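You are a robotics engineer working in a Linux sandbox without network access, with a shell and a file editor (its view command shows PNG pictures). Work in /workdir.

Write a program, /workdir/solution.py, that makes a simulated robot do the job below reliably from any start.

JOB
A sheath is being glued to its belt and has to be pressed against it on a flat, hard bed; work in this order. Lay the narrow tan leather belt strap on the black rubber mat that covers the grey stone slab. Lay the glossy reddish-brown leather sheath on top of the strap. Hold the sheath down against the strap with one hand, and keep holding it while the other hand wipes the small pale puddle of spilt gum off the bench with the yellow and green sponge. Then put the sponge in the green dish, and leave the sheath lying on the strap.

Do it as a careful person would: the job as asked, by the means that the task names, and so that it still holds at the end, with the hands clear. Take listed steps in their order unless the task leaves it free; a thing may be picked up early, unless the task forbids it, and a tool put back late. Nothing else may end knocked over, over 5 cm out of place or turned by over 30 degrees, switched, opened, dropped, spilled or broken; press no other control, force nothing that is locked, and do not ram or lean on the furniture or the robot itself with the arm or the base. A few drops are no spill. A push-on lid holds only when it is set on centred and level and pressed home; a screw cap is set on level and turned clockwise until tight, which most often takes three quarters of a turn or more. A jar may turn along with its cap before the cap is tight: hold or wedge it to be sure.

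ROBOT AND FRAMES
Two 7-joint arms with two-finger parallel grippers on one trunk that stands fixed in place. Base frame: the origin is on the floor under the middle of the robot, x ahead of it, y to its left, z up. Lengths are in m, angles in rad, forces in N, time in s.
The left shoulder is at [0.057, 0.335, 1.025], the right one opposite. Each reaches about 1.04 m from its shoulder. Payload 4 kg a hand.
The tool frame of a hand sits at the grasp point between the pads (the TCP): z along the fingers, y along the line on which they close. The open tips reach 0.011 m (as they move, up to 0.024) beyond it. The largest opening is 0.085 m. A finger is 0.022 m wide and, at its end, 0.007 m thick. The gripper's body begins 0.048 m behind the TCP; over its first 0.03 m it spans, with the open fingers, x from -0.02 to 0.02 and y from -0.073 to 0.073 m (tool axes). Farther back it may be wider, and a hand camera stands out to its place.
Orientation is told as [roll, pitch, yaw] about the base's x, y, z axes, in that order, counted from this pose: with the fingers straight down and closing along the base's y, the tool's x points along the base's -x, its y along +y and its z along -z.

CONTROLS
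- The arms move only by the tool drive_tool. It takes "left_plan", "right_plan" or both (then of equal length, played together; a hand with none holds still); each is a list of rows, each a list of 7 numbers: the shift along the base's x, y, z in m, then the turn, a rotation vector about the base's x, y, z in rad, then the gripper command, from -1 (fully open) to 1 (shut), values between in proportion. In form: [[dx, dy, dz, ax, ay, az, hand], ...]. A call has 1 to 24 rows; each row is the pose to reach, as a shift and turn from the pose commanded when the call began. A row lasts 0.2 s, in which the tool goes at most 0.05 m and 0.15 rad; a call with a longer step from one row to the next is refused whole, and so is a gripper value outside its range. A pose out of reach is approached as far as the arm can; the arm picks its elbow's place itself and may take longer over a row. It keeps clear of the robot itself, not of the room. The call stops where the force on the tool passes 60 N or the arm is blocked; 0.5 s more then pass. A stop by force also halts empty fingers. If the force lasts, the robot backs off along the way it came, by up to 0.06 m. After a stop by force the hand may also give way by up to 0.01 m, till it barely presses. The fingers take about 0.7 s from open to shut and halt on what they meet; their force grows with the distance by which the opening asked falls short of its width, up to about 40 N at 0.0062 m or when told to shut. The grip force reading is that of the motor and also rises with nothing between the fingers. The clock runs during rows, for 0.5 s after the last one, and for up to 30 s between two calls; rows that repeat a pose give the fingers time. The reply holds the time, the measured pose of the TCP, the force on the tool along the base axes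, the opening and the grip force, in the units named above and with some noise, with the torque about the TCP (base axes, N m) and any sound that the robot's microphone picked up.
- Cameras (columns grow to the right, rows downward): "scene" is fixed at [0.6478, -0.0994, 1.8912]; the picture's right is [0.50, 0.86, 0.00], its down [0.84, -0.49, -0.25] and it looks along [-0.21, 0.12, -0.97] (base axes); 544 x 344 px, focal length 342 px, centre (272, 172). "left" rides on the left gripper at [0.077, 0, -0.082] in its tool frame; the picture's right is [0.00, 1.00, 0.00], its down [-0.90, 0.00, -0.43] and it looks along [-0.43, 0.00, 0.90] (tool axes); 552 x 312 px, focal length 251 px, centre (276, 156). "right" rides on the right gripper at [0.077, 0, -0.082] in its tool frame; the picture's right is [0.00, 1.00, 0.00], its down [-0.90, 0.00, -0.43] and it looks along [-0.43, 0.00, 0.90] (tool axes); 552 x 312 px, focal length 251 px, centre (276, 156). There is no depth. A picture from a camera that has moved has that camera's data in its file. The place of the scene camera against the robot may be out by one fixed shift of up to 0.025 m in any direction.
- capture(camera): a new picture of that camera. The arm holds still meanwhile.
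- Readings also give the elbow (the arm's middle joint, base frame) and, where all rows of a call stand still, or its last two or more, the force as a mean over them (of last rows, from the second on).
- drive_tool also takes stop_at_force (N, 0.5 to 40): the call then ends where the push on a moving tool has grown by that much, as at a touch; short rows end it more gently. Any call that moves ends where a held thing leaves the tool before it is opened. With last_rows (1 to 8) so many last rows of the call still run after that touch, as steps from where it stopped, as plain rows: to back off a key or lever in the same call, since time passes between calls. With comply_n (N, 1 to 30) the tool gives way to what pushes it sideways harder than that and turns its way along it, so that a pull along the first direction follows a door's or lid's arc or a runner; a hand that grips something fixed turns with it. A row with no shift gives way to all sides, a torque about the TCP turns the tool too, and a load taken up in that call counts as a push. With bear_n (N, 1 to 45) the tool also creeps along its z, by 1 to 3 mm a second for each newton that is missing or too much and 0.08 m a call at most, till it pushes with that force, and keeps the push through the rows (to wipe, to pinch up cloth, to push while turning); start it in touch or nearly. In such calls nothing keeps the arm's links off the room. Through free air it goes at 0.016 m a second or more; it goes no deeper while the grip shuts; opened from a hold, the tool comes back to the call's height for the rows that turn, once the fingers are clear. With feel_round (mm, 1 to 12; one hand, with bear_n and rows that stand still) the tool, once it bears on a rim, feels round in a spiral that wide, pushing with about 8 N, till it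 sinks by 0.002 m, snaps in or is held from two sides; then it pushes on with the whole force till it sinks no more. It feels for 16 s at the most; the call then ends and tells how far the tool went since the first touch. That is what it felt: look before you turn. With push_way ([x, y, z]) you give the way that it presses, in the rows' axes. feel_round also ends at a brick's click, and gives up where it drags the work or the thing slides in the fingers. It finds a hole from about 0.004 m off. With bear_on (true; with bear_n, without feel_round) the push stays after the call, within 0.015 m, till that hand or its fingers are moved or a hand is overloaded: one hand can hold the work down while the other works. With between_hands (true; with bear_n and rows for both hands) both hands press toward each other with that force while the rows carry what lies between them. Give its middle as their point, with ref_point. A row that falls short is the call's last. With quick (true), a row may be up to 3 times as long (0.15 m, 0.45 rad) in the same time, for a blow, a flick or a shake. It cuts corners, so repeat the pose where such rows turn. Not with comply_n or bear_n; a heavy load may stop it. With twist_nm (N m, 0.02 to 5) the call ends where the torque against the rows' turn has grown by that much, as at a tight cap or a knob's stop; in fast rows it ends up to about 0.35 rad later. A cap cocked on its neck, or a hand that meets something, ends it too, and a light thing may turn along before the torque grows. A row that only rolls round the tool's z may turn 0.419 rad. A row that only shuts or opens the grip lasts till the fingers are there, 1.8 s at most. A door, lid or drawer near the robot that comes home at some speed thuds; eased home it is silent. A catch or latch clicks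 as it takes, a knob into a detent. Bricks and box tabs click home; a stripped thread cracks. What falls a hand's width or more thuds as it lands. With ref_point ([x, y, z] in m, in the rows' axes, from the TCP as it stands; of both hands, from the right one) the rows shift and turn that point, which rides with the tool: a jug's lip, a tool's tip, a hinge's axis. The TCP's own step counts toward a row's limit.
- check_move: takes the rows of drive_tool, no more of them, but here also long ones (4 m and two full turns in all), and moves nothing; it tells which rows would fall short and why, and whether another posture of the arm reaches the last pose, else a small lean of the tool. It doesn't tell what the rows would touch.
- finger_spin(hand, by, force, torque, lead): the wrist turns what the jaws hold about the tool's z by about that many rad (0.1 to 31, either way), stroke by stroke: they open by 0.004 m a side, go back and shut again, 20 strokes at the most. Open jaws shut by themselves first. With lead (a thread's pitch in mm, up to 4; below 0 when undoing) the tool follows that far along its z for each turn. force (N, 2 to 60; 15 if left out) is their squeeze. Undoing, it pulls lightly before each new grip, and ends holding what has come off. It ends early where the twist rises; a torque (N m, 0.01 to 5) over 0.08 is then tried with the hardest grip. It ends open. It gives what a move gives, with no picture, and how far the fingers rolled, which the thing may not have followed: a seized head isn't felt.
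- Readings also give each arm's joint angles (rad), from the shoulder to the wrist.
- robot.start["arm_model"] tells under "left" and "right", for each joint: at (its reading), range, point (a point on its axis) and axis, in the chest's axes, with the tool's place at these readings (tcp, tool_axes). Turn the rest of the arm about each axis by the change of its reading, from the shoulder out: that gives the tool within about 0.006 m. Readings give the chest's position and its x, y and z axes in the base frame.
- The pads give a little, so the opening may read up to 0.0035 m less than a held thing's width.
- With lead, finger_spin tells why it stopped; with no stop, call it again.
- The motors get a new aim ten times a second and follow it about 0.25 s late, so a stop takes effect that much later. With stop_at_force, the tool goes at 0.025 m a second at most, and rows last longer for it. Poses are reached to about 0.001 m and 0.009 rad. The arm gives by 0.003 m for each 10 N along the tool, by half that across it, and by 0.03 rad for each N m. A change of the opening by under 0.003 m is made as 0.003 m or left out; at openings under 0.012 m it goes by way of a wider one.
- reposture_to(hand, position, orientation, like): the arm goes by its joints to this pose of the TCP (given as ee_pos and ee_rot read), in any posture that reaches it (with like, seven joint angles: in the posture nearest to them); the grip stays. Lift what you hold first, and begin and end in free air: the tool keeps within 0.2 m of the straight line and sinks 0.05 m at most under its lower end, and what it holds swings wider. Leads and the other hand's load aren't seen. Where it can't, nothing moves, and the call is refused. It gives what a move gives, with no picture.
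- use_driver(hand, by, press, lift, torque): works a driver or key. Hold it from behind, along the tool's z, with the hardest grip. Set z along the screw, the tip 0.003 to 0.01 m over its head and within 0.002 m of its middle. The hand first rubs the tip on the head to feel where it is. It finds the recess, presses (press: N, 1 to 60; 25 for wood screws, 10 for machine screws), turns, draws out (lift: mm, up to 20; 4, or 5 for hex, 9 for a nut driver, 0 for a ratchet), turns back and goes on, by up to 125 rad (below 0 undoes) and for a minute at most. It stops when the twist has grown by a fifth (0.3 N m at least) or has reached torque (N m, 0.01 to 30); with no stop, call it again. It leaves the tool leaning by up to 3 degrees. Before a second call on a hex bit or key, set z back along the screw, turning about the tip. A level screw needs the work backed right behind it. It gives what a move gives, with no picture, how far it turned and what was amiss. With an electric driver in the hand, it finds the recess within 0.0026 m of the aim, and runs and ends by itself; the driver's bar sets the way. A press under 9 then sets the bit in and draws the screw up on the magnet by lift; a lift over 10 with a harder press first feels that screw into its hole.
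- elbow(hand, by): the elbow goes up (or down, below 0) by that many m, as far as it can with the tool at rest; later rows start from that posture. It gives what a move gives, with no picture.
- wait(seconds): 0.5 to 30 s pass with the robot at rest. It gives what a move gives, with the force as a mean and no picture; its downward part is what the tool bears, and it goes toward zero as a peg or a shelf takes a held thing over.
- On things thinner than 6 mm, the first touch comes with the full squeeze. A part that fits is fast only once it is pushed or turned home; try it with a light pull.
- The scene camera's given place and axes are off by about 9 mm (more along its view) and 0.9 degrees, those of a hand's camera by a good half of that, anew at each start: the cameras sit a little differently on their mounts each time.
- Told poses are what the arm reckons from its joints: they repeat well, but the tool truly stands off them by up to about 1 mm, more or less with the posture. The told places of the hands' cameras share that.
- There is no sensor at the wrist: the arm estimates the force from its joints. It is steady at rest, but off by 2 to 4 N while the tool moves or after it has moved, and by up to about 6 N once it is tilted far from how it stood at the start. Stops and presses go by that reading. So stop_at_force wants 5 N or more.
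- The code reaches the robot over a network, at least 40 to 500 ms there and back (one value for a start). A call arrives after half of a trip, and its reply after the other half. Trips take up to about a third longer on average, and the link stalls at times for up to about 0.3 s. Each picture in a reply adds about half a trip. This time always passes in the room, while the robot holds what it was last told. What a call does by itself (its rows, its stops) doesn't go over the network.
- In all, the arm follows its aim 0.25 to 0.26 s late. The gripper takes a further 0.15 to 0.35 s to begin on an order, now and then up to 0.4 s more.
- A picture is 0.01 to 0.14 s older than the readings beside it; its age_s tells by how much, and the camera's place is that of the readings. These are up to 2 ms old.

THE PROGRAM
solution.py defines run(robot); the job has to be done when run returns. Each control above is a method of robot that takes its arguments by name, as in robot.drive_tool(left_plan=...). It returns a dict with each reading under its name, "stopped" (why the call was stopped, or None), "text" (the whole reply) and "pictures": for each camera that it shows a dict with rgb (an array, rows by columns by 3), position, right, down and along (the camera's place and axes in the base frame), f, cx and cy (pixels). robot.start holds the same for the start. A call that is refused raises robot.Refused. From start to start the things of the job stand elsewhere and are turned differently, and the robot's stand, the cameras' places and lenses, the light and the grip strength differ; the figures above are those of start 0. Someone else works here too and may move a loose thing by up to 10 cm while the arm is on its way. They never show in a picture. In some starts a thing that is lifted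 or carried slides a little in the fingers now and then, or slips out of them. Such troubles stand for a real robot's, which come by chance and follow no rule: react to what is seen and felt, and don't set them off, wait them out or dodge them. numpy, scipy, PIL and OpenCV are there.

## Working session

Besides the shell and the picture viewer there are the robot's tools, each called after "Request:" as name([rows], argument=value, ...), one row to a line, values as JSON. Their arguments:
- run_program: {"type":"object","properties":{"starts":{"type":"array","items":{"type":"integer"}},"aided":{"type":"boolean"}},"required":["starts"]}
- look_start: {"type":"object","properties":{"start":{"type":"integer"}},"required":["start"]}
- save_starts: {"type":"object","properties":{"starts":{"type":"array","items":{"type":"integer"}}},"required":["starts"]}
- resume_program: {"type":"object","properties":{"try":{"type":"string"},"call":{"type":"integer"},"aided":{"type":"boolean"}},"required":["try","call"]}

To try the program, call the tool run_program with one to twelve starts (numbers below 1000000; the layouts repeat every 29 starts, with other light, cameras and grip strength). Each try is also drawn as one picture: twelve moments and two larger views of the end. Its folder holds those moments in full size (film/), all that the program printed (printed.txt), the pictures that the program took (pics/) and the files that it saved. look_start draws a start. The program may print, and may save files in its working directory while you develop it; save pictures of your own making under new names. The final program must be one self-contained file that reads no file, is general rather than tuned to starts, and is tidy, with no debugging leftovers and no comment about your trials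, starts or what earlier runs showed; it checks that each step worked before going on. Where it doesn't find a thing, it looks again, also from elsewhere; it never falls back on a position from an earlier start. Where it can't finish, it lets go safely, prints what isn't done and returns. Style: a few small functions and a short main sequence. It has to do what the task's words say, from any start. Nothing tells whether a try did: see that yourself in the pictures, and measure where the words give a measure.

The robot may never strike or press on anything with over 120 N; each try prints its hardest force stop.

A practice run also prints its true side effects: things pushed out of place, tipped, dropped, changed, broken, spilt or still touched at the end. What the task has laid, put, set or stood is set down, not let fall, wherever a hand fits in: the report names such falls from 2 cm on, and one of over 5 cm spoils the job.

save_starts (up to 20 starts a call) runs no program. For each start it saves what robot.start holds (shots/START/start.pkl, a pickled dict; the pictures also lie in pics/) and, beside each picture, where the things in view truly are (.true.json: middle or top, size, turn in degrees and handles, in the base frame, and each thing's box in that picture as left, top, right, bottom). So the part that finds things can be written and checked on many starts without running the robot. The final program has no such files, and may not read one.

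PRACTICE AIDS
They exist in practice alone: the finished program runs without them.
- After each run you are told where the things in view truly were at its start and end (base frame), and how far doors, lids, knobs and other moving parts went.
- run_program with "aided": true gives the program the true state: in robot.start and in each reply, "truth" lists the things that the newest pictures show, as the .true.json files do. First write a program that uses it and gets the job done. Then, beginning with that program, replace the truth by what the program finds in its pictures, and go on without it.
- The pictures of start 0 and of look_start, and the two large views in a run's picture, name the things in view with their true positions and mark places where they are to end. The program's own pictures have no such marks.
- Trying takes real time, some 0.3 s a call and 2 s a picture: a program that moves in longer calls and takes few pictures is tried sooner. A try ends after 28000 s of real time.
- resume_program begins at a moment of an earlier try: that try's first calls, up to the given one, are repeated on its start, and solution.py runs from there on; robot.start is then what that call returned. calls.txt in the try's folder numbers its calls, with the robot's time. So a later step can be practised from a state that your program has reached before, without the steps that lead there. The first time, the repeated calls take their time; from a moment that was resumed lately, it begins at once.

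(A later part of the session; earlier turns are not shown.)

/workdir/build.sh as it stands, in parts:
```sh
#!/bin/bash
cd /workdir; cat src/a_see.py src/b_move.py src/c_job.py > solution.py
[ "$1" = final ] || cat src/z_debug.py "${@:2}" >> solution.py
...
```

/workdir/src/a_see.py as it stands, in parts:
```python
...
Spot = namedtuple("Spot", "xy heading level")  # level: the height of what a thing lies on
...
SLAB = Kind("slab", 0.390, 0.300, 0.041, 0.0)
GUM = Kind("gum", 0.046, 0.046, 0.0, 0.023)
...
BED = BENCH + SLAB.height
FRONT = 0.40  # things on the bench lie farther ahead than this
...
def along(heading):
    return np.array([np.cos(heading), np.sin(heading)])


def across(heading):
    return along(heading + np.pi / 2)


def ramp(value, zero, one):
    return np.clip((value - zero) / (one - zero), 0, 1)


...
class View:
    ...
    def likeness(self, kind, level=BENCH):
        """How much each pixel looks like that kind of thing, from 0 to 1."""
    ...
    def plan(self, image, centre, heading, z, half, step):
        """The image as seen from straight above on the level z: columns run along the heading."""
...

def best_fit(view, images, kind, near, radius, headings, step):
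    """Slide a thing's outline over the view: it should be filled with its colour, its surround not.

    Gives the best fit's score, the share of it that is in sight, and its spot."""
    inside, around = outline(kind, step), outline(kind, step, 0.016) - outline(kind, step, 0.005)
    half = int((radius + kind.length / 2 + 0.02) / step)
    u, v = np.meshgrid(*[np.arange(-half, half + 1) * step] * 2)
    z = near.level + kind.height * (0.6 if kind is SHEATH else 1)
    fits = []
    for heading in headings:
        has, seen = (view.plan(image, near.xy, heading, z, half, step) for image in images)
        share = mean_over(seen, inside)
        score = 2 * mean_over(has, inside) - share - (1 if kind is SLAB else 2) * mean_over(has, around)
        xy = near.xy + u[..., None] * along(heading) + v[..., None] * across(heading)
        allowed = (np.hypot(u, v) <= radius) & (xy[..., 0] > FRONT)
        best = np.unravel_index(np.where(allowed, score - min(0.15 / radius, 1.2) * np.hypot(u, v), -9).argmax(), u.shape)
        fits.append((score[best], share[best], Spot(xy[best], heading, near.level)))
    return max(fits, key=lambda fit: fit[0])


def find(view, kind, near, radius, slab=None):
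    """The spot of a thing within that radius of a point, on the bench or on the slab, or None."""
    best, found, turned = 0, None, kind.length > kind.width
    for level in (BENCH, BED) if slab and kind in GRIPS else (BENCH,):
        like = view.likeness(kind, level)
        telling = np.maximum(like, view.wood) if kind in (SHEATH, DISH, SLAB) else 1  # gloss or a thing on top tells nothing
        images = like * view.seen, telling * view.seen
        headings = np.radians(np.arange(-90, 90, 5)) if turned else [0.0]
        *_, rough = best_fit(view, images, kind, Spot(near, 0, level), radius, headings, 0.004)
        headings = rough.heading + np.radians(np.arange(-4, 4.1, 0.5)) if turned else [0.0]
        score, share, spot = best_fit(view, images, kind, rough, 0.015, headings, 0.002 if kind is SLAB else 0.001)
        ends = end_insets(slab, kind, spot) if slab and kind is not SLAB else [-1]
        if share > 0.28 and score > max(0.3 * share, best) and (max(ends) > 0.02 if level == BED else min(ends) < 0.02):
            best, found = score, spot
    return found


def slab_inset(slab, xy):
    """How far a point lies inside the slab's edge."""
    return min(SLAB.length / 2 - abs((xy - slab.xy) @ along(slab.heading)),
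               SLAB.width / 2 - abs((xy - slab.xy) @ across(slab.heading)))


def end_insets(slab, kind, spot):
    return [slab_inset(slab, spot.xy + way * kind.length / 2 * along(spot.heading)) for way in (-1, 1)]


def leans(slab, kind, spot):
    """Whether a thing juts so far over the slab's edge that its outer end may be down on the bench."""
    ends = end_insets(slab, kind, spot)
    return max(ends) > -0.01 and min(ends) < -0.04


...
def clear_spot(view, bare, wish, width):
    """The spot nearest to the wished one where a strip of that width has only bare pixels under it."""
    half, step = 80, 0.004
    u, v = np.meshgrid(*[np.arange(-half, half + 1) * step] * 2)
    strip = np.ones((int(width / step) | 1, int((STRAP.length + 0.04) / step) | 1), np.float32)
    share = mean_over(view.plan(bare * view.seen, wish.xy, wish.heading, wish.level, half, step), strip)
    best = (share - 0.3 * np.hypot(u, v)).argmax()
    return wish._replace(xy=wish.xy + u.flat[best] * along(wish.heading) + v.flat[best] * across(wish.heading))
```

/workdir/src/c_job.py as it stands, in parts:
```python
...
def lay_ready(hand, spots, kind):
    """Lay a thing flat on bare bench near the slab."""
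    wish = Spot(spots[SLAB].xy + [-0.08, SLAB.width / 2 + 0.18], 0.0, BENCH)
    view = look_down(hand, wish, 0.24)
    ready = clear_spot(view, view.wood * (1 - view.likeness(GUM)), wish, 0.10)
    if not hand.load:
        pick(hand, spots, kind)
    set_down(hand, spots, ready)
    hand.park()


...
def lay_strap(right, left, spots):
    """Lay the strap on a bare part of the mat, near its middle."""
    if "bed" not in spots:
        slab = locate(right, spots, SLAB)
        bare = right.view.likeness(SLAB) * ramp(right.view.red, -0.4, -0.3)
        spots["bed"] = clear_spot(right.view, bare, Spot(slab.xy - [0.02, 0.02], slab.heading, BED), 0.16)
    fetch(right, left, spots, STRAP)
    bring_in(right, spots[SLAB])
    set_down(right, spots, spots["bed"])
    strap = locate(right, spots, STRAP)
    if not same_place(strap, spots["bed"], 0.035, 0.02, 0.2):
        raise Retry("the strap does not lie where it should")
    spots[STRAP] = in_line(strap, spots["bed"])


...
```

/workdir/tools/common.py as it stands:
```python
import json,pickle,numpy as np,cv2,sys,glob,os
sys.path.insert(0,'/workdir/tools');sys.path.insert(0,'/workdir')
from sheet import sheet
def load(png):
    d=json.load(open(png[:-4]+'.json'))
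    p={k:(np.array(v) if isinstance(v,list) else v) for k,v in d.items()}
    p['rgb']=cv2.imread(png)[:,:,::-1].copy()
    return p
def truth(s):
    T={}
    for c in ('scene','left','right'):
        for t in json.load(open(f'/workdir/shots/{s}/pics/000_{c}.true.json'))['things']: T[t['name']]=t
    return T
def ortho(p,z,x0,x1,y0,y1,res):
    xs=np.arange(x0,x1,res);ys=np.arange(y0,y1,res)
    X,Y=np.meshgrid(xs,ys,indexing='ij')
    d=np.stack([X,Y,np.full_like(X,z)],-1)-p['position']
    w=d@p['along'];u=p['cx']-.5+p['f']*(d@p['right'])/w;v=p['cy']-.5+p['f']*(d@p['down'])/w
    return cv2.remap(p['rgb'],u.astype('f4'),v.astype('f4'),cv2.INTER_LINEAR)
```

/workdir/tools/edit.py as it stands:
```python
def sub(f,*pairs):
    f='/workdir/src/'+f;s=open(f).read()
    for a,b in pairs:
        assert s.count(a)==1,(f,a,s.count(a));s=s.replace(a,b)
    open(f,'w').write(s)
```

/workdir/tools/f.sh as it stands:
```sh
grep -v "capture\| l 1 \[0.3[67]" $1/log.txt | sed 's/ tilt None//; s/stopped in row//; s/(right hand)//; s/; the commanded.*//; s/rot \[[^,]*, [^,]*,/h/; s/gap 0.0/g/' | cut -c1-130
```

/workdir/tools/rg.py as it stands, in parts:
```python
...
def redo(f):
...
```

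Request:
run_program(starts=[23,17,25,26], aided=true)

```text
start 23: the program ran to its end; ended at 290 s after 171 calls; force stops 0; side effects: none; picture: runs/020_start23/film.png
truly, at the start (base frame, m): leather strap middle [0.609, 0.06, 0.912], turned 180.0 degrees; pounding mat middle [0.672, -0.285, 0.948], turned -179.0 degrees; russet sheath middle [0.61, 0.13, 0.919], turned 180.0 degrees; sponge middle [0.748, -0.027, 0.926]; green dish middle [0.578, 0.323, 0.922], turned -25.0 degrees; pack of chalk middle [0.715, -0.189, 0.963], turned 175.0 degrees; granite slab middle [0.675, -0.28, 0.927], turned 180.0 degrees; pack of tracing film middle [0.735, -0.182, 0.955], turned -178.0 degrees
truly, at the end (base frame, m): leather strap middle [0.727, -0.306, 0.953], turned -180.0 degrees; pounding mat middle [0.672, -0.285, 0.948], turned -179.0 degrees; russet sheath middle [0.726, -0.306, 0.964], turned 179.0 degrees; sponge middle [0.579, 0.319, 0.936]; green dish middle [0.578, 0.323, 0.922], turned -25.0 degrees; yellow note middle [0.296, 0.68, 0.92], its own corners [[0.345, 0.71, 0.91], [0.245, 0.707, 0.91], [0.247, 0.649, 0.91], [0.347, 0.652, 0.91]], 87% lying open; leg cord middle [0.397, 0.754, 0.912]; granite slab middle [0.675, -0.28, 0.927], turned 180.0 degrees; long sheath middle [0.22, 0.735, 0.921], turned -169.0 degrees; pack of chalk middle [0.715, -0.189, 0.963], turned 175.0 degrees; pack of tracing film middle [0.735, -0.182, 0.955], turned -178.0 degrees; press ram middle [0.64, -0.585, 1.123], slid to 0.0 (shut 0.0, open 0.023)
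truly, parts that move: press ram slides from 0 (shut) to 23 (open) mm: 0 at the start, 0 to 0 on the way, 0 at the end; press lever turns from 0 (shut) to 26 (open) degrees: -0 at the start, -0 to -0 on the way, -0 at the end
trying again: the strap has slipped from the fingers
trying again: the fingers have missed the strap
trying again: the strap has slipped from the fingers
trying again: the sheath has slipped from the fingers
trying again: the sponge has slipped from the fingers

start 17: the program ran to its end; ended at 462 s after 230 calls; force stops 0; side effects: none; picture: runs/020_start17/film.png
truly, at the start (base frame, m): leather strap middle [0.609, 0.11, 0.912], turned 180.0 degrees; pounding mat middle [0.672, -0.235, 0.948], turned -179.0 degrees; russet sheath middle [0.56, 0.168, 0.919], turned -175.0 degrees; sponge middle [0.694, 0.013, 0.926]; green dish middle [0.534, 0.487, 0.922], turned 141.0 degrees; granite slab middle [0.675, -0.23, 0.927], turned 180.0 degrees; pack of chalk middle [0.715, -0.139, 0.963], turned 175.0 degrees; pack of tracing film middle [0.735, -0.132, 0.955], turned -178.0 degrees; press ram middle [0.64, -0.535, 1.123], slid to 0.0 (shut 0.0, open 0.023)
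truly, at the end (base frame, m): pounding mat middle [0.672, -0.235, 0.948], turned -179.0 degrees; russet sheath middle [0.671, -0.25, 0.964], turned 179.0 degrees; sponge middle [0.536, 0.484, 0.936]; green dish middle [0.534, 0.487, 0.922], turned 141.0 degrees; yellow note middle [0.296, 0.73, 0.92], its own corners [[0.345, 0.76, 0.91], [0.245, 0.757, 0.91], [0.247, 0.699, 0.91], [0.347, 0.702, 0.91]], 87% lying open; granite slab middle [0.675, -0.23, 0.927], turned 180.0 degrees; press ram middle [0.64, -0.535, 1.123], slid to 0.0 (shut 0.0, open 0.023); leg cord middle [0.397, 0.804, 0.912]; pack of chalk middle [0.715, -0.139, 0.963], turned 175.0 degrees; long sheath middle [0.22, 0.785, 0.921], turned -169.0 degrees; pack of tracing film middle [0.735, -0.132, 0.955], turned -178.0 degrees
truly, parts that move: press ram slides from 0 (shut) to 23 (open) mm: 0 at the start, 0 to 0 on the way, 0 at the end
trying again: the strap has slipped from the fingers
trying again: the strap has slipped from the fingers
trying again: the strap has slipped from the fingers
trying again: the sheath has slipped from the fingers
trying again: the sheath has slipped from the fingers
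trying again: the sheath has slipped from the fingers
trying again: the sheath has slipped from the fingers
trying again: the sponge has slipped from the fingers

start 25: the program ran to its end; ended at 342 s after 195 calls; force stops 0; side effects: none; picture: runs/020_start25/film.png
truly, at the start (base frame, m): leather strap middle [0.609, 0.06, 0.912], turned 180.0 degrees; pounding mat middle [0.672, -0.285, 0.948], turned -179.0 degrees; russet sheath middle [0.61, 0.13, 0.919], turned 180.0 degrees; sponge middle [0.735, -0.016, 0.926]; green dish middle [0.529, 0.429, 0.922], turned 15.0 degrees; pack of chalk middle [0.715, -0.189, 0.963], turned 175.0 degrees; granite slab middle [0.675, -0.28, 0.927], turned 180.0 degrees
truly, at the end (base frame, m): pounding mat middle [0.673, -0.285, 0.948], turned -179.0 degrees; russet sheath middle [0.671, -0.298, 0.964], turned 180.0 degrees; sponge middle [0.529, 0.426, 0.936]; green dish middle [0.529, 0.429, 0.922], turned 15.0 degrees; yellow note middle [0.296, 0.68, 0.92], its own corners [[0.345, 0.71, 0.91], [0.245, 0.707, 0.91], [0.247, 0.649, 0.91], [0.347, 0.652, 0.91]], 87% lying open; leg cord middle [0.397, 0.754, 0.912]; granite slab middle [0.675, -0.28, 0.927], turned 180.0 degrees; long sheath middle [0.22, 0.735, 0.921], turned -169.0 degrees; pack of chalk middle [0.716, -0.189, 0.963], turned 175.0 degrees; pack of tracing film middle [0.736, -0.182, 0.955], turned -178.0 degrees; press ram middle [0.64, -0.585, 1.123], slid to 0.0 (shut 0.0, open 0.023)
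truly, parts that move: press ram slides from 0 (shut) to 23 (open) mm: 0 at the start, 0 to 0 on the way, 0 at the end
trying again: the strap has slipped from the fingers
trying again: the fingers have missed the strap
trying again: the strap has slipped from the fingers
trying again: the sheath has slipped from the fingers
trying again: the sheath has slipped from the fingers
trying again: the sponge has slipped from the fingers

start 26: the program ran to its end; ended at 436 s after 240 calls; force stops 0; side effects: none; picture: runs/020_start26/film.png
truly, at the start (base frame, m): leather strap middle [0.559, 0.06, 0.912], turned 180.0 degrees; pounding mat middle [0.622, -0.285, 0.948], turned -179.0 degrees; russet sheath middle [0.56, 0.13, 0.919], turned 180.0 degrees; sponge middle [0.694, -0.025, 0.926]; green dish middle [0.536, 0.325, 0.922], turned 157.0 degrees; pack of chalk middle [0.665, -0.189, 0.963], turned 175.0 degrees; pack of tracing film middle [0.685, -0.182, 0.955], turned -178.0 degrees; granite slab middle [0.625, -0.28, 0.927], turned 180.0 degrees
truly, at the end (base frame, m): pounding mat middle [0.623, -0.285, 0.948], turned -179.0 degrees; russet sheath middle [0.614, -0.303, 0.964], turned 179.0 degrees; sponge middle [0.536, 0.326, 0.936]; green dish middle [0.536, 0.329, 0.922], turned 158.0 degrees; granite slab middle [0.625, -0.28, 0.927], turned 180.0 degrees; pack of chalk middle [0.667, -0.189, 0.963], turned 175.0 degrees; pack of tracing film middle [0.687, -0.182, 0.955], turned -178.0 degrees; yellow note middle [0.676, 0.601, 0.911], its own corners [[0.698, 0.656, 0.91], [0.617, 0.613, 0.911], [0.653, 0.546, 0.91], [0.734, 0.589, 0.91]], 100% lying open; glue bottle middle [0.711, 0.384, 0.929],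 turned -171.0 degrees
truly, parts that move: press ram slides from 0 (shut) to 23 (open) mm: 0 at the start, 0 to 0 on the way, 0 at the end; lace box lid turns from 0 (shut) to 140 (open) degrees: -0 at the start, -0 to -0 on the way, -0 at the end
trying again: the strap has slipped from the fingers
trying again: the strap has slipped from the fingers
trying again: the strap has slipped from the fingers
trying again: the sheath has been moved
trying again: the fingers have missed the sheath
trying again: the sheath has slipped from the fingers
trying again: the sheath has slipped from the fingers
trying again: the sponge has slipped from the fingers
trying again: the sponge has slipped from the fingers
```

```bash
cd /workdir; bash tools/f.sh runs/020_start23 | head -90
```

```text
1 t5 l 22 [0.3641, 0.4456, 1.1661] h 2.76] F [-0.2, -2.0, -0.5] g851 0.0  
2 t6 l 3 [0.3698, 0.4808, 1.1603] h -3.14] F [1.7, -1.3, 0.4] g851 0.1  
   FIND slab scene [ 0.67  -0.262] 0 0.910 q0.97/0.83 ERR -4.8 18.0 0.5 true [0.675, -0.28, 0.927] tilt 0
4 t12 r 22 [0.5795, -0.2402, 1.1717] h -2.46] F [-1.9, -1.3, -0.1] g851 0.2  
5 t14 r 6 [0.6207, -0.2621, 1.1902] h -3.13] F [-1.9, -0.6, -1.8] g851 0.1  
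   FIND slab hand [ 0.682 -0.286] 0 0.910 q0.96/0.77 ERR 7.0 -6.0 0.0 true [0.675, -0.28, 0.927] tilt 0
   FIND strap scene [0.602 0.084] -0 0.910 q0.78/1.00 q0.69/1.00 ERR -7.2 23.9 -0.5 true [0.609, 0.06, 0.912] tilt 0
8 t20 r 10 [0.5512, 0.0839, 1.0993] h 3.13] F [0.8, -1.1, -0.2] g851 0.0  
   FIND strap hand [0.609 0.059] -0 0.910 q0.88/1.00 q0.45/1.00 ERR 0.0 -1.0 -0.5 true [0.609, 0.06, 0.912] tilt 0
10 t23 r 5 [0.6089, 0.0589, 0.9901] h 3.14] F [-1.6, -0.4, -3.0] g441 0.0  
   FIND strap hand [0.613 0.059] -0 0.910 q0.87/0.95 q0.46/0.71 ERR 4.0 -1.0 -0.5 true [0.609, 0.06, 0.912] tilt 0
12 t25 r 1 [0.6092, 0.0588, 0.9907] h 3.13] F [-1.8, -1.5, -2.7] g441 0.0  
13 t29 r 18 [0.6091, 0.0593, 0.9319] h 3.13] F [-1.5, -1.3, 2.7] g441 0.1   17 : touch
14 t29 r 1 [0.6089, 0.0594, 0.9339] h 3.13] F [-2.0, -0.9, 1.3] g441 0.0  
   FIND strap hand [0.609 0.059] -0 0.910 q0.72/0.83 q0.17/0.52 ERR 0.0 -1.0 -0.5 true [0.609, 0.06, 0.912] tilt 0
16 t32 r 2 [0.609, 0.0594, 0.934] h 3.13] F [-1.9, -0.9, 1.4] g248 41.8  
17 t33 r 4 [0.6035, 0.0555, 0.9996] h 3.13] F [-0.4, -1.2, -0.4] g248 42.3  
18 t38 r 18 [0.6017, -0.166, 1.0001] h -1.57] F [-0.8, -1.4, -0.5] g248 41.7  
   DROP strap [ 0.602 -0.166  1.     1.575  0.049  0.002]
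19 t39 r 5 [0.6024, -0.2236, 1.0004] h -1.57] F [-0.8, -1.2, -1.5] g549 0.1  
20 t40 r 2 [0.6024, -0.2236, 1.0004] h -1.57] F [-1.0, -1.1, -1.6] g707 0.2  
21 t42 r 3 [0.6025, -0.2235, 1.0455] h -1.57] F [-0.7, 0.9, -4.1] g707 0.1  
23 t46 r 16 [0.5588, 0.0596, 1.0998] h 3.13] F [1.5, -3.7, 0.6] g851 0.1  
   FIND strap hand [ 0.6   -0.203] -92 0.951 q0.00/-0.00 q0.90/0.63 ERR -5.0 -1.5 -0.5 true [0.601, -0.208, 0.953] tilt 0
25 t51 r 12 [0.5981, -0.2535, 1.1411] h -1.6] F [-1.7, 1.2, -1.0] g851 0.0  
   FIND strap hand [ 0.601 -0.21 ] -91 0.951 q0.00/-0.00 q0.88/1.00 ERR 2.0 -0.3 0.0 true [0.601, -0.208, 0.953] tilt 0
27 t53 r 4 [0.6011, -0.2099, 1.0311] h -1.59] F [-2.4, 0.4, -0.7] g441 0.1  
   FIND strap hand [ 0.601 -0.206] -91 0.951 q-0.00/0.00 q0.83/0.93 ERR -2.0 -0.4 0.0 true [0.601, -0.208, 0.953] tilt 0
29 t55 r 1 [0.6009, -0.209, 1.0312] h -1.58] F [-2.5, -1.0, -1.3] g441 0.0  
30 t59 r 18 [0.6008, -0.2104, 0.9758] h -1.59] F [-0.3, -1.2, 1.2] g441 0.2   17 : touch
31 t60 r 1 [0.6, -0.2098, 0.978] h -1.59] F [-0.8, -0.2, -1.6] g441 0.0  
   FIND strap hand None q-1.00/0.05 q0.95/0.50  true [0.569, -0.271, 0.953] tilt 0
33 t62 r 2 [0.6001, -0.2105, 0.978] h -1.59] F [-0.6, 0.7, -1.9] g 34.2  
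34 t64 r 2 [0.6001, -0.2105, 0.978] h -1.59] F [-0.6, 0.6, -2.0] g301 0.0  
35 t65 r 3 [0.6005, -0.2106, 1.0225] h -1.59] F [-0.5, 0.4, -1.9] g301 0.1  
37 t68 r 4 [0.5996, -0.2599, 1.1413] h -1.59] F [-0.2, -1.4, -0.8] g851 0.0  
   FIND strap hand [ 0.569 -0.269] -90 0.951 q0.00/-0.00 q0.98/1.00 ERR -2.0 0.7 -0.5 true [0.568, -0.271, 0.953] tilt 0
39 t70 r 5 [0.5676, -0.3246, 1.0304] h -1.58] F [-1.6, -0.3, -1.4] g444 0.0  
   FIND strap hand [ 0.569 -0.268] -90 0.951 q-0.05/0.00 q0.96/0.69 ERR -3.0 0.7 0.0 true [0.568, -0.271, 0.953] tilt 0
41 t72 r 1 [0.569, -0.3233, 1.0308] h -1.57] F [-1.6, -1.1, -0.5] g444 0.1  
42 t76 r 18 [0.5693, -0.3253, 0.9724] h -1.57] F [1.3, -1.3, -0.2] g444 0.1   18 : touch
43 t77 r 1 [0.5684, -0.3246, 0.9746] h -1.57] F [1.3, -0.8, -3.1] g444 0.1  
   FIND strap hand [ 0.569 -0.265] -90 0.951 q0.00/-0.00 q0.96/0.65 ERR -6.0 0.6 -0.5 true [0.568, -0.271, 0.953] tilt 0
45 t80 r 2 [0.5685, -0.3247, 0.9747] h -1.57] F [1.0, -0.6, -2.4] g248 42.2  
46 t81 r 2 [0.5691, -0.3249, 0.9995] h -1.57] F [-1.9, 0.2, -3.5] g248 42.0  
47 t82 r 4 [0.6021, -0.391, 0.9991] h -1.57] F [-1.3, -0.1, -2.7] g248 42.4  
48 t84 r 7 [0.6388, -0.3452, 0.9993] h -2.41] F [-2.2, -0.8, -0.6] g248 42.1  
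   DROP strap [ 0.639 -0.345  0.999  0.728 -0.003  0.   ]
49 t86 r 5 [0.6495, -0.3323, 0.9999] h -2.66] F [-0.8, -1.9, -0.4] g549 0.1  
50 t87 r 2 [0.6495, -0.3322, 0.9998] h -2.66] F [-0.8, -2.0, -0.5] g707 0.1  
51 t88 r 3 [0.6499, -0.3318, 1.0439] h -2.66] F [-0.9, 0.2, -1.1] g707 0.1  
53 t92 r 12 [0.5679, -0.3193, 1.1411] h -1.58] F [0.6, -1.0, -3.1] g851 0.1  
   FIND strap hand [ 0.686 -0.308] 33 0.951 q0.00/0.00 q0.97/1.00 ERR -0.5 0.9 -0.5 true [0.687, -0.308, 0.953] tilt 0
55 t96 r 8 [0.6447, -0.3356, 1.1409] h -2.56] F [-1.1, 0.0, 0.8] g851 0.1  
   FIND strap hand [ 0.687 -0.308] 33 0.951 q-0.00/0.00 q0.97/1.00 ERR -0.5 -0.1 -0.5 true [0.687, -0.308, 0.953] tilt 0
57 t99 r 5 [0.6867, -0.3081, 1.0316] h -2.56] F [-0.5, 0.2, 0.5] g444 0.2  
   FIND strap hand [ 0.69  -0.306] 33 0.951 q0.00/-0.00 q0.98/0.93 ERR 3.5 -0.0 -0.5 true [0.687, -0.308, 0.953] tilt 0
59 t101 r 1 [0.6865, -0.3084, 1.0307] h -2.56] F [-0.7, -0.3, 0.1] g444 0.0  
60 t105 r 17 [0.6861, -0.3081, 0.9722] h -2.56] F [-2.2, -1.1, 0.4] g444 0.1   17 : touch
61 t106 r 1 [0.6862, -0.3082, 0.9744] h -2.56] F [-1.6, -1.6, -1.4] g444 0.0  
   FIND strap hand [ 0.687 -0.308] 33 0.951 q-0.00/0.00 q0.94/0.85 ERR -0.5 -0.0 -0.5 true [0.687, -0.308, 0.953] tilt 0
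63 t108 r 2 [0.6863, -0.3086, 0.9744] h -2.56] F [-1.7, -1.1, -1.0] g248 41.8  
64 t109 r 2 [0.6867, -0.3083, 0.9986] h -2.56] F [-1.6, -2.1, -0.7] g248 41.6  
65 t111 r 4 [0.6014, -0.3356, 0.9993] h -2.56] F [0.1, -0.4, -1.5] g248 41.5  
66 t112 r 5 [0.7264, -0.3059, 0.999] h -3.14] F [0.2, -1.4, 0.1] g248 42.2  
67 t115 r 10 [0.7261, -0.3068, 0.9744] h -3.14] F [-2.3, 0.4, 0.2] g248 41.7   9 : touch
68 t116 r 2 [0.7261, -0.3068, 0.9744] h -3.14] F [-2.2, 0.6, -0.3] g409 0.0  
69 t118 r 3 [0.7066, -0.3072, 1.0198] h -3.14] F [-3.0, 0.3, -2.1] g409 0.1  
70 t119 r 4 [0.6755, -0.3061, 1.1399] h 3.14] F [1.2, -0.8, -1.3] g851 0.1  
   FIND strap hand [ 0.726 -0.307] 0 0.951 q0.10/0.10 q0.97/1.00 ERR -1.0 -0.0 0.0 true [0.727, -0.307, 0.953] tilt 0
   FIND sheath scene [0.598 0.153] 0 0.910 q0.84/0.86 q0.74/0.86 ERR -12.0 23.0 0.0 true [0.61, 0.13, 0.919] tilt 0
73 t126 r 12 [0.5481, 0.1529, 1.101] h -3.14] F [-0.3, -0.9, 0.0] g851 0.1  
   FIND sheath hand [0.605 0.129] 0 0.910 q0.80/0.88 q0.32/0.90 ERR -5.0 -1.0 0.0 true [0.61, 0.13, 0.919] tilt 0
75 t128 r 5 [0.6053, 0.1294, 0.9908] h -3.14] F [-0.4, -0.2, 1.1] g623 0.1  
   FIND sheath hand [0.604 0.128] 0 0.910 q0.86/0.86 q0.34/0.71 ERR -6.0 -2.0 0.0 true [0.61, 0.13, 0.919] tilt 0
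77 t130 r 1 [0.6048, 0.1271, 0.9885] h 3.14] F [1.1, -1.0, -1.4] g623 0.0  
78 t134 r 18 [0.6055, 0.1288, 0.9298] h 3.14] F [-0.9, -0.7, 1.5] g623 0.1   17 : touch
79 t135 r 1 [0.6053, 0.1289, 0.9336] h 3.14] F [-1.6, -1.0, -1.3] g623 0.0  
   FIND sheath hand [0.599 0.129] -1 0.910 q0.90/0.61 q0.43/0.29 ERR -11.0 -1.1 -1.0 true [0.61, 0.13, 0.919] tilt 0
81 t138 r 2 [0.6053, 0.1287, 0.9336] h 3.14] F [-1.4, -0.7, -1.1] g43 41.8  
82 t139 r 4 [0.6048, 0.1285, 0.999] h 3.14] F [-1.0, -0.8, -2.5] g43 41.8  
83 t144 r 20 [0.6026, -0.2234, 1.0004] h -1.57] F [-0.9, 1.0, -3.3] g43 41.2  
   DROP sheath [ 0.603 -0.223  1.     1.573  0.222  0.002]
84 t146 r 5 [0.6015, -0.2803, 0.9997] h -1.57] F [-1.1, 1.0, -0.8] g735 0.1  
85 t147 r 2 [0.6015, -0.2803, 0.9998] h -1.57] F [-0.5, 0.4, -0.9] g851 0.1  
86 t148 r 3 [0.6016, -0.28, 1.0448] h -1.57] F [0.6, -0.6, -3.2] g851 0.0  
88 t153 r 14 [0.5559, 0.1284, 1.1001] h 3.14] F [-1.6, -0.8, -1.6] g851 0.1  
   FIND sheath hand None q0.01/0.00 q0.73/0.06  true [0.601, -0.251, 0.962] tilt 4
90 t158 r 11 [0.3694, -0.2494, 1.1596] h -3.14] F [-2.2, -1.5, -0.5] g851 0.0  
   FIND sheath scene [ 0.594 -0.238] -90 0.951 q0.87/0.83 q0.87/0.89 ERR -13.0 -7.0 0.0 true [0.601, -0.251, 0.962] tilt 4
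```

View /workdir/runs/020_start23/film.png

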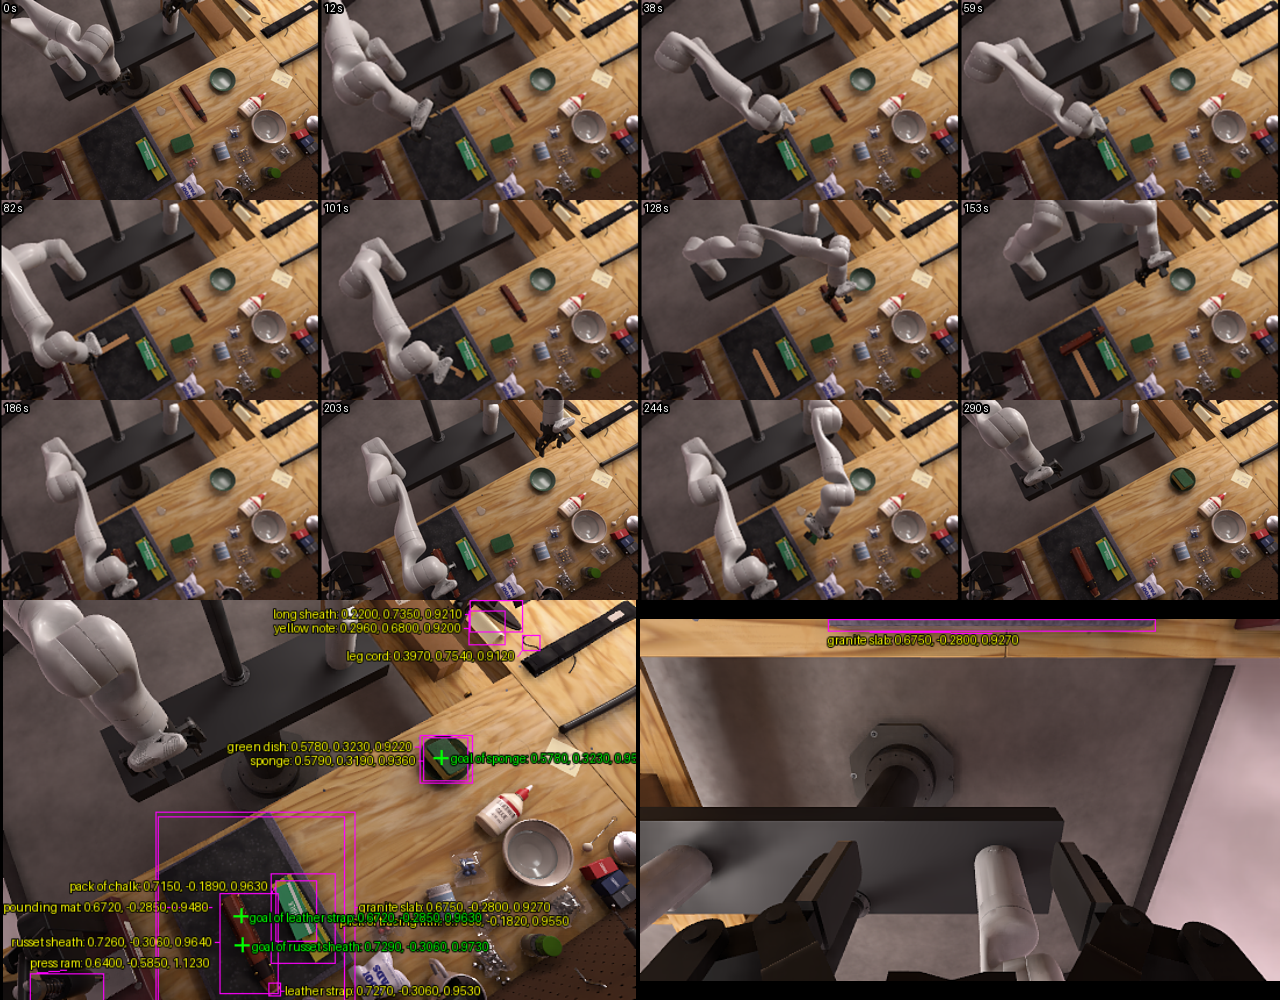

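```bash
cd /workdir; cat tools/rg.py; ls runs/020_start23/*.pkl | head -12; ls runs/020_start23/pics | head -20
```

```text
"""offline regression on dumped find calls"""
import sys;sys.path.insert(0,'/workdir/tools')
from common import *
exec(open('/workdir/src/a_see.py').read())
np.set_printoptions(precision=3,suppress=True)
K={k.name:k for k in (STRAP,SHEATH,SPONGE,DISH,SLAB,GUM)}
_fit=best_fit;fits=[]
def best_fit(*a):
    r=_fit(*a);fits.append(r);return r
def redo(f):
    d=pickle.load(open(f,'rb'));a=list(d['args'])
    if len(a)==2:a.append(np.zeros(3))
    if np.linalg.norm(a[2])<.1:a[2]=a[0]['position']+a[2]@np.array([a[0][k] for k in('right','down','along')])
    v=View(*a);k=K[d['kind']];fits.clear()
    s=find(v,k,d['near'],d['radius'],d['slab'] and Spot(*d['slab']));t=d['truth'];e=None
    if t and s:
        if 'yaw' in t:h=np.radians(t['yaw'])
        else:
            q=np.array(t['corners']);x=max(q[1]-q[0],q[2]-q[1],key=lambda v:np.hypot(*v[:2]));h=np.arctan2(x[1],x[0])
        if k is DISH:h=0
        x=(s.xy-t['centre'][:2])*1000;e=(x@along(s.heading),x@across(s.heading),(np.degrees(s.heading-h)+90)%180-90)
    a,b,_=max(fits[1::2],key=lambda f:f[0])
    return d,v,k,s,e,a/max(b,.01),b
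def line(f):
    d,v,k,s,e,q,b=redo(f)
    return '%-42s %s q%.2f/%.2f %s'%(f[5:],'scene' if v.red.shape[0]==344 else 'hand ',q,b,'NONE' if s is None else ('%6.1f %6.1f %5.1f'%e if e else 'found'))
def draw(f):
    d,v,k,s,e,q,b=redo(f);p=v.picture
    a=p['rgb'][:,:,::-1].copy();m=np.uint8(np.dstack([v.seen*.3,v.wood*v.seen*.5,v.likeness(k,s.level if s else BENCH)*v.seen])*255).copy()
    if s:
        P=np.array([[*(s.xy+along(s.heading)*i*k.length/2+across(s.heading)*j*k.width/2),s.level+k.height*(0.6 if k is SHEATH else 1)] for i,j in((1,1),(1,-1),(-1,-1),(-1,1))])-v.eye
        uv=np.c_[P@p['right'],P@p['down']]/(P@p['along'])[:,None]*p['f']+[p['cx'],p['cy']]
        for im in (a,m): cv2.polylines(im,[np.int32(uv)],True,(255,255,0),1)
    return [a,m]
if __name__=='__main__':
    if sys.argv[1]=='draw':
        fs=sys.argv[2:];sheet(sum([draw(f) for f in fs],[]),'view/a.png',4,0.8,sum([[f[5:],''] for f in fs],[]))
    else:
        from multiprocessing import Pool
        with Pool(4) as P:
            for l in P.map(line,sys.argv[1:]):print(l)
runs/020_start23/find_003_slab.pkl
runs/020_start23/find_006_slab.pkl
runs/020_start23/find_007_strap.pkl
runs/020_start23/find_009_strap.pkl
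runs/020_start23/find_011_strap.pkl
runs/020_start23/find_015_strap.pkl
runs/020_start23/find_024_strap.pkl
runs/020_start23/find_026_strap.pkl
runs/020_start23/find_028_strap.pkl
runs/020_start23/find_032_strap.pkl
runs/020_start23/find_038_strap.pkl
runs/020_start23/find_040_strap.pkl
000_left.json
000_left.png
000_right.json
000_right.png
000_scene.json
000_scene.png
004_scene.json
004_scene.png
008_right.json
008_right.png
009_scene.json
009_scene.png
011_right.json
011_right.png
014_right.json
014_right.png
019_right.json
019_right.png
030_right.json
030_right.png
```

```bash
cd /workdir; python3 tools/rg.py draw runs/020_start23/find_006_slab.pkl runs/020_start23/find_032_strap.pkl runs/020_start17/find_006_slab.pkl runs/020_start26/find_006_slab.pkl
```

```text
(no output)
```

View /workdir/view/a.png

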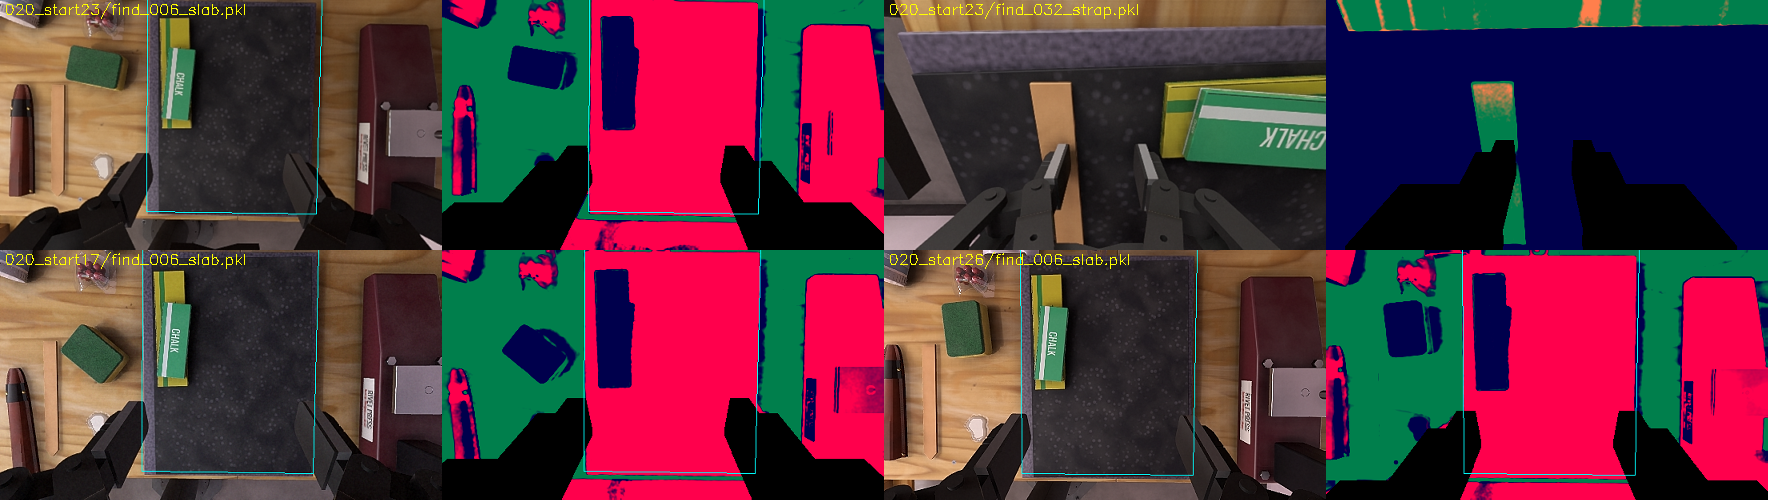

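```bash
cd /workdir; cat > /tmp/t.py <<'EOF'
import sys;sys.path.insert(0,'/workdir/tools')
import rg
d,v,k,s,e,q,b=rg.redo('runs/020_start23/find_032_strap.pkl')
print(d['near'],d['radius'],d['slab'],s)
for f in rg.fits:print(f, rg.end_insets(rg.Spot(*d['slab']),k,f[2]))
EOF
python3 /tmp/t.py
```

```text
[ 0.601 -0.21 ] 0.11 (array([ 0.682, -0.286]), np.float64(0.0), 0.91) None
(np.float32(-0.12046066), np.float32(0.12046066), Spot(xy=array([ 0.65 , -0.307]), heading=np.float64(-1.3962634015954636), level=0.91)) [np.float64(0.06201873142818534), np.float64(0.02033875515611669)]
(np.float32(-0.05067433), np.float32(0.05067433), Spot(xy=array([ 0.653, -0.322]), heading=np.float64(-1.3962634015954636), level=0.91)) [np.float64(0.07679084772336844), np.float64(0.005566638860933587)]
(np.float32(0.43124473), np.float32(0.5023633), Spot(xy=array([ 0.609, -0.118]), heading=np.float64(0.0), level=0.9510000000000001)) [np.float64(-0.018023276491893586), np.float64(-0.018023276491893586)]
(np.float32(0.472643), np.float32(0.49893168), Spot(xy=array([ 0.61 , -0.118]), heading=np.float64(0.0), level=0.9510000000000001)) [np.float64(-0.018023276491893586), np.float64(-0.018023276491893586)]
```

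```bash
cd /workdir; cat > /tmp/e.py <<'EOF'
import sys; sys.path.insert(0,'/workdir/tools')
from edit import sub
sub('a_see.py',
('''def best_fit(view, images, kind, near, radius, headings, step):
''','''def best_fit(view, images, kind, near, radius, headings, step, slab):
'''),
('''        allowed = (np.hypot(u, v) <= radius) & (xy[..., 0] > FRONT)
''','''        allowed = (np.hypot(u, v) <= radius) & may_lie(slab, kind, Spot(xy, heading, near.level))
'''),
('''        fits.append((score[best], share[best], Spot(xy[best], heading, near.level)))
''','''        fits.append((score[best] if allowed.any() else -1, share[best], Spot(xy[best], heading, near.level)))
'''),
('radius, headings, 0.004)','radius, headings, 0.004, slab)'),
('0.002 if kind is SLAB else 0.001)','0.002 if kind is SLAB else 0.001, slab)'),
('''        ends = end_insets(slab, kind, spot) if slab and kind is not SLAB else [-1]
        if share > 0.28 and score > max(0.3 * share, best) and (max(ends) > 0.02 if level == BED else min(ends) < 0.02):
''','''        if share > 0.28 and score > max(0.3 * share, best):
'''),
('''    return min(SLAB.length / 2 - abs((xy - slab.xy) @ along(slab.heading)),
               SLAB.width / 2 - abs((xy - slab.xy) @ across(slab.heading)))
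''','''    return np.minimum(SLAB.length / 2 - abs((xy - slab.xy) @ along(slab.heading)),
                      SLAB.width / 2 - abs((xy - slab.xy) @ across(slab.heading)))
'''),
('''def leans(slab, kind, spot):
''','''def may_lie(slab, kind, spot):
    """Whether a thing at that spot has an end over the slab or over the bench, as its level has it."""
    ends = end_insets(slab, kind, spot) if slab and kind is not SLAB else (-1, -1)
    return (spot.xy[..., 0] > FRONT) & (np.maximum(*ends) > 0.02 if spot.level == BED else np.minimum(*ends) < 0.02)


def leans(slab, kind, spot):
'''),
('view.plan(bare * view.seen, wish.xy','view.plan(bare, wish.xy'))
sub('c_job.py',
('view.wood * (1 - view.likeness(GUM)), wish','view.wood * view.seen * (1 - view.likeness(GUM)), wish'),
('''        bare = right.view.likeness(SLAB) * ramp(right.view.red, -0.4, -0.3)
        spots["bed"] = clear_spot(right.view, bare,''','''        view = right.view
        bare = np.maximum(view.likeness(SLAB) * ramp(view.red, -0.4, -0.3), 1 - view.seen)
        spots["bed"] = clear_spot(view, bare,'''))
EOF
cp src/a_see.py /tmp/a_old.py
ls runs/01[4-7]_*/find_*.pkl runs/020*/find_*.pkl > /tmp/list; wc -l /tmp/list; nproc
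time python3 tools/rg.py $(cat /tmp/list) > /tmp/before.txt
python3 /tmp/e.py
time python3 tools/rg.py $(cat /tmp/list) > /tmp/after.txt; diff /tmp/before.txt /tmp/after.txt | grep '^[<>]' | sort -k2,2 -s | head -120
```

```text
1302 /tmp/list
2
Still running in the background as job /tmp/bash_jobs.1000/d152e0f4b336 (pid 4608).
```

```bash
cd /workdir; wc -l /tmp/before.txt /tmp/after.txt; cat /tmp/bash_jobs.1000/d152e0f4b336/stderr; top -bn1 | head -15
```

```text
  1302 /tmp/before.txt
     0 /tmp/after.txt
  1302 total

real	10m23.721s
user	20m15.910s
sys	0m12.720s
top - 23:50:42 up  3:44,  0 users,  load average: 4.75, 4.88, 3.75
Tasks: 87 total, 5 running, 82 sleep, 0 d-sleep, 0 stopped, 0 zombie
%Cpu(s): 97.7 us,  2.3 sy,  0.0 ni,  0.0 id,  0.0 wa,  0.0 hi,  0.0 si,  0.0 st 
MiB Mem :   3984.7 total,   2582.8 free,    538.5 used,   1090.4 buff/cache     
MiB Swap:      0.0 total,      0.0 free,      0.0 used.   3446.3 avail Mem 

  PID USER      PR  NI    VIRT    RES    SHR S  %CPU  %MEM     TIME+ COMMAND
 4759 agent     20   0  531816  84456  18712 R  53.0   2.1   4:40.86 python3.13
 4758 agent     20   0  532968  85612  18712 R  48.2   2.1   4:44.56 python3.13
 4760 agent     20   0  543896  96524  18712 R  48.2   2.4   4:44.08 python3.13
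 4761 agent     20   0  531064  83572  18712 R  48.2   2.0   4:44.53 python3.13
 4969 agent     20   0    8484   5600   3348 R   4.8   0.1   0:00.01 top
    1 root      10 -10   65844  13912  10132 S   0.0   0.3   0:52.51 process_a+
    2 root      20   0       0      0      0 S   0.0   0.0   0:00.00 kthreadd
    3 root      20   0       0      0      0 S   0.0   0.0   0:00.00 pool_work+
```

```bash
cd /workdir; cat /tmp/bash_jobs.1000/d152e0f4b336/stdout /tmp/bash_jobs.1000/d152e0f4b336/stderr
```

```text
1302 /tmp/list
2
< 014_start24/find_023_strap.pkl             hand  q0.04/0.16 NONE
> 014_start24/find_023_strap.pkl             hand  q0.00/-0.00 NONE
< 015_start1/find_076_sheath.pkl             hand  q0.79/0.16 NONE
> 015_start1/find_076_sheath.pkl             hand  q0.00/-0.00 NONE
< 015_start1/find_109_sheath.pkl             hand  q0.91/0.83  -58.4   -1.3  -0.5
> 015_start1/find_109_sheath.pkl             hand  q0.93/0.70  -58.4   -1.3  -0.5
< 015_start2/find_024_strap.pkl              hand  q0.51/0.54 NONE
> 015_start2/find_024_strap.pkl              hand  q0.00/-0.00 NONE
< 016_start10/find_037_strap.pkl             hand  q0.13/0.35 NONE
> 016_start10/find_037_strap.pkl             hand  q0.00/-0.00 NONE
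< 016_start10/find_074_sheath.pkl            hand  q0.55/0.08 NONE
> 016_start10/find_074_sheath.pkl            hand  q0.87/0.04 NONE
< 016_start10/find_144_sponge.pkl            hand  q0.24/0.64 NONE
> 016_start10/find_144_sponge.pkl            hand  q0.27/0.51 NONE
< 016_start11/find_007_strap.pkl             scene q0.73/1.00   17.8    7.0   0.0
> 016_start11/find_007_strap.pkl             scene q0.72/1.00   17.8    7.0   0.0
< 016_start11/find_041_strap.pkl             hand  q0.08/0.05 NONE
> 016_start11/find_041_strap.pkl             hand  q0.00/-0.00 NONE
< 016_start11/find_119_sheath.pkl            hand  q0.81/0.72   11.4   24.1  -9.5
> 016_start11/find_119_sheath.pkl            hand  q0.89/0.60   11.4   24.1  -9.5
< 016_start11/find_172_sponge.pkl            hand  q0.09/1.00 NONE
> 016_start11/find_172_sponge.pkl            hand  q0.00/-0.00 NONE
< 016_start12/find_042_strap.pkl             hand  q0.14/0.30 NONE
> 016_start12/find_042_strap.pkl             hand  q-0.00/0.00 NONE
< 016_start12/find_096_sheath.pkl            hand  q0.06/0.00 NONE
> 016_start12/find_096_sheath.pkl            hand  q0.00/-0.00 NONE
< 016_start12/find_153_sponge.pkl            hand  q0.09/1.00 NONE
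> 016_start12/find_153_sponge.pkl            hand  q0.00/-0.00 NONE
< 016_start12/find_155_sponge.pkl            scene q0.02/1.00 NONE
> 016_start12/find_155_sponge.pkl            scene q0.00/-0.00 NONE
< 016_start6/find_194_sponge.pkl             hand  q0.32/0.35 NONE
> 016_start6/find_194_sponge.pkl             hand  q0.28/0.25 NONE
< 016_start8/find_188_sponge.pkl             hand  q0.30/0.46    3.8 -664.8  20.3
> 016_start8/find_188_sponge.pkl             hand  q0.31/0.31    3.8 -664.8  20.3
< 017_start13/find_040_strap.pkl             hand  q0.40/0.10 NONE
> 017_start13/find_040_strap.pkl             hand  q0.13/0.10 NONE
< 017_start22/find_007_strap.pkl             scene q0.77/1.00   10.0  -10.0   0.0
> 017_start22/find_007_strap.pkl             scene q0.74/1.00   10.0  -10.0   0.0
< 017_start8/find_132_sponge.pkl             hand  q0.12/0.72 NONE
> 017_start8/find_132_sponge.pkl             hand  q0.00/-0.00 NONE
< 020_start17/find_091_sheath.pkl            hand  q0.15/0.12 NONE
> 020_start17/find_091_sheath.pkl            hand  q0.00/-0.00 NONE
< 020_start23/find_032_strap.pkl             hand  q0.95/0.50 NONE
> 020_start23/find_032_strap.pkl             hand  q0.81/0.41   -3.0    0.5  -0.5
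< 020_start23/find_089_sheath.pkl            hand  q0.73/0.06 NONE
> 020_start23/find_089_sheath.pkl            hand  q0.01/0.00 NONE
< 020_start26/find_007_strap.pkl             scene q0.73/1.00   12.0    3.0   0.0
> 020_start26/find_007_strap.pkl             scene q0.72/1.00   12.0    3.0   0.0

real	10m23.721s
user	20m15.910s
sys	0m12.720s

real	13m48.014s
user	26m36.212s
sys	0m19.800s
```

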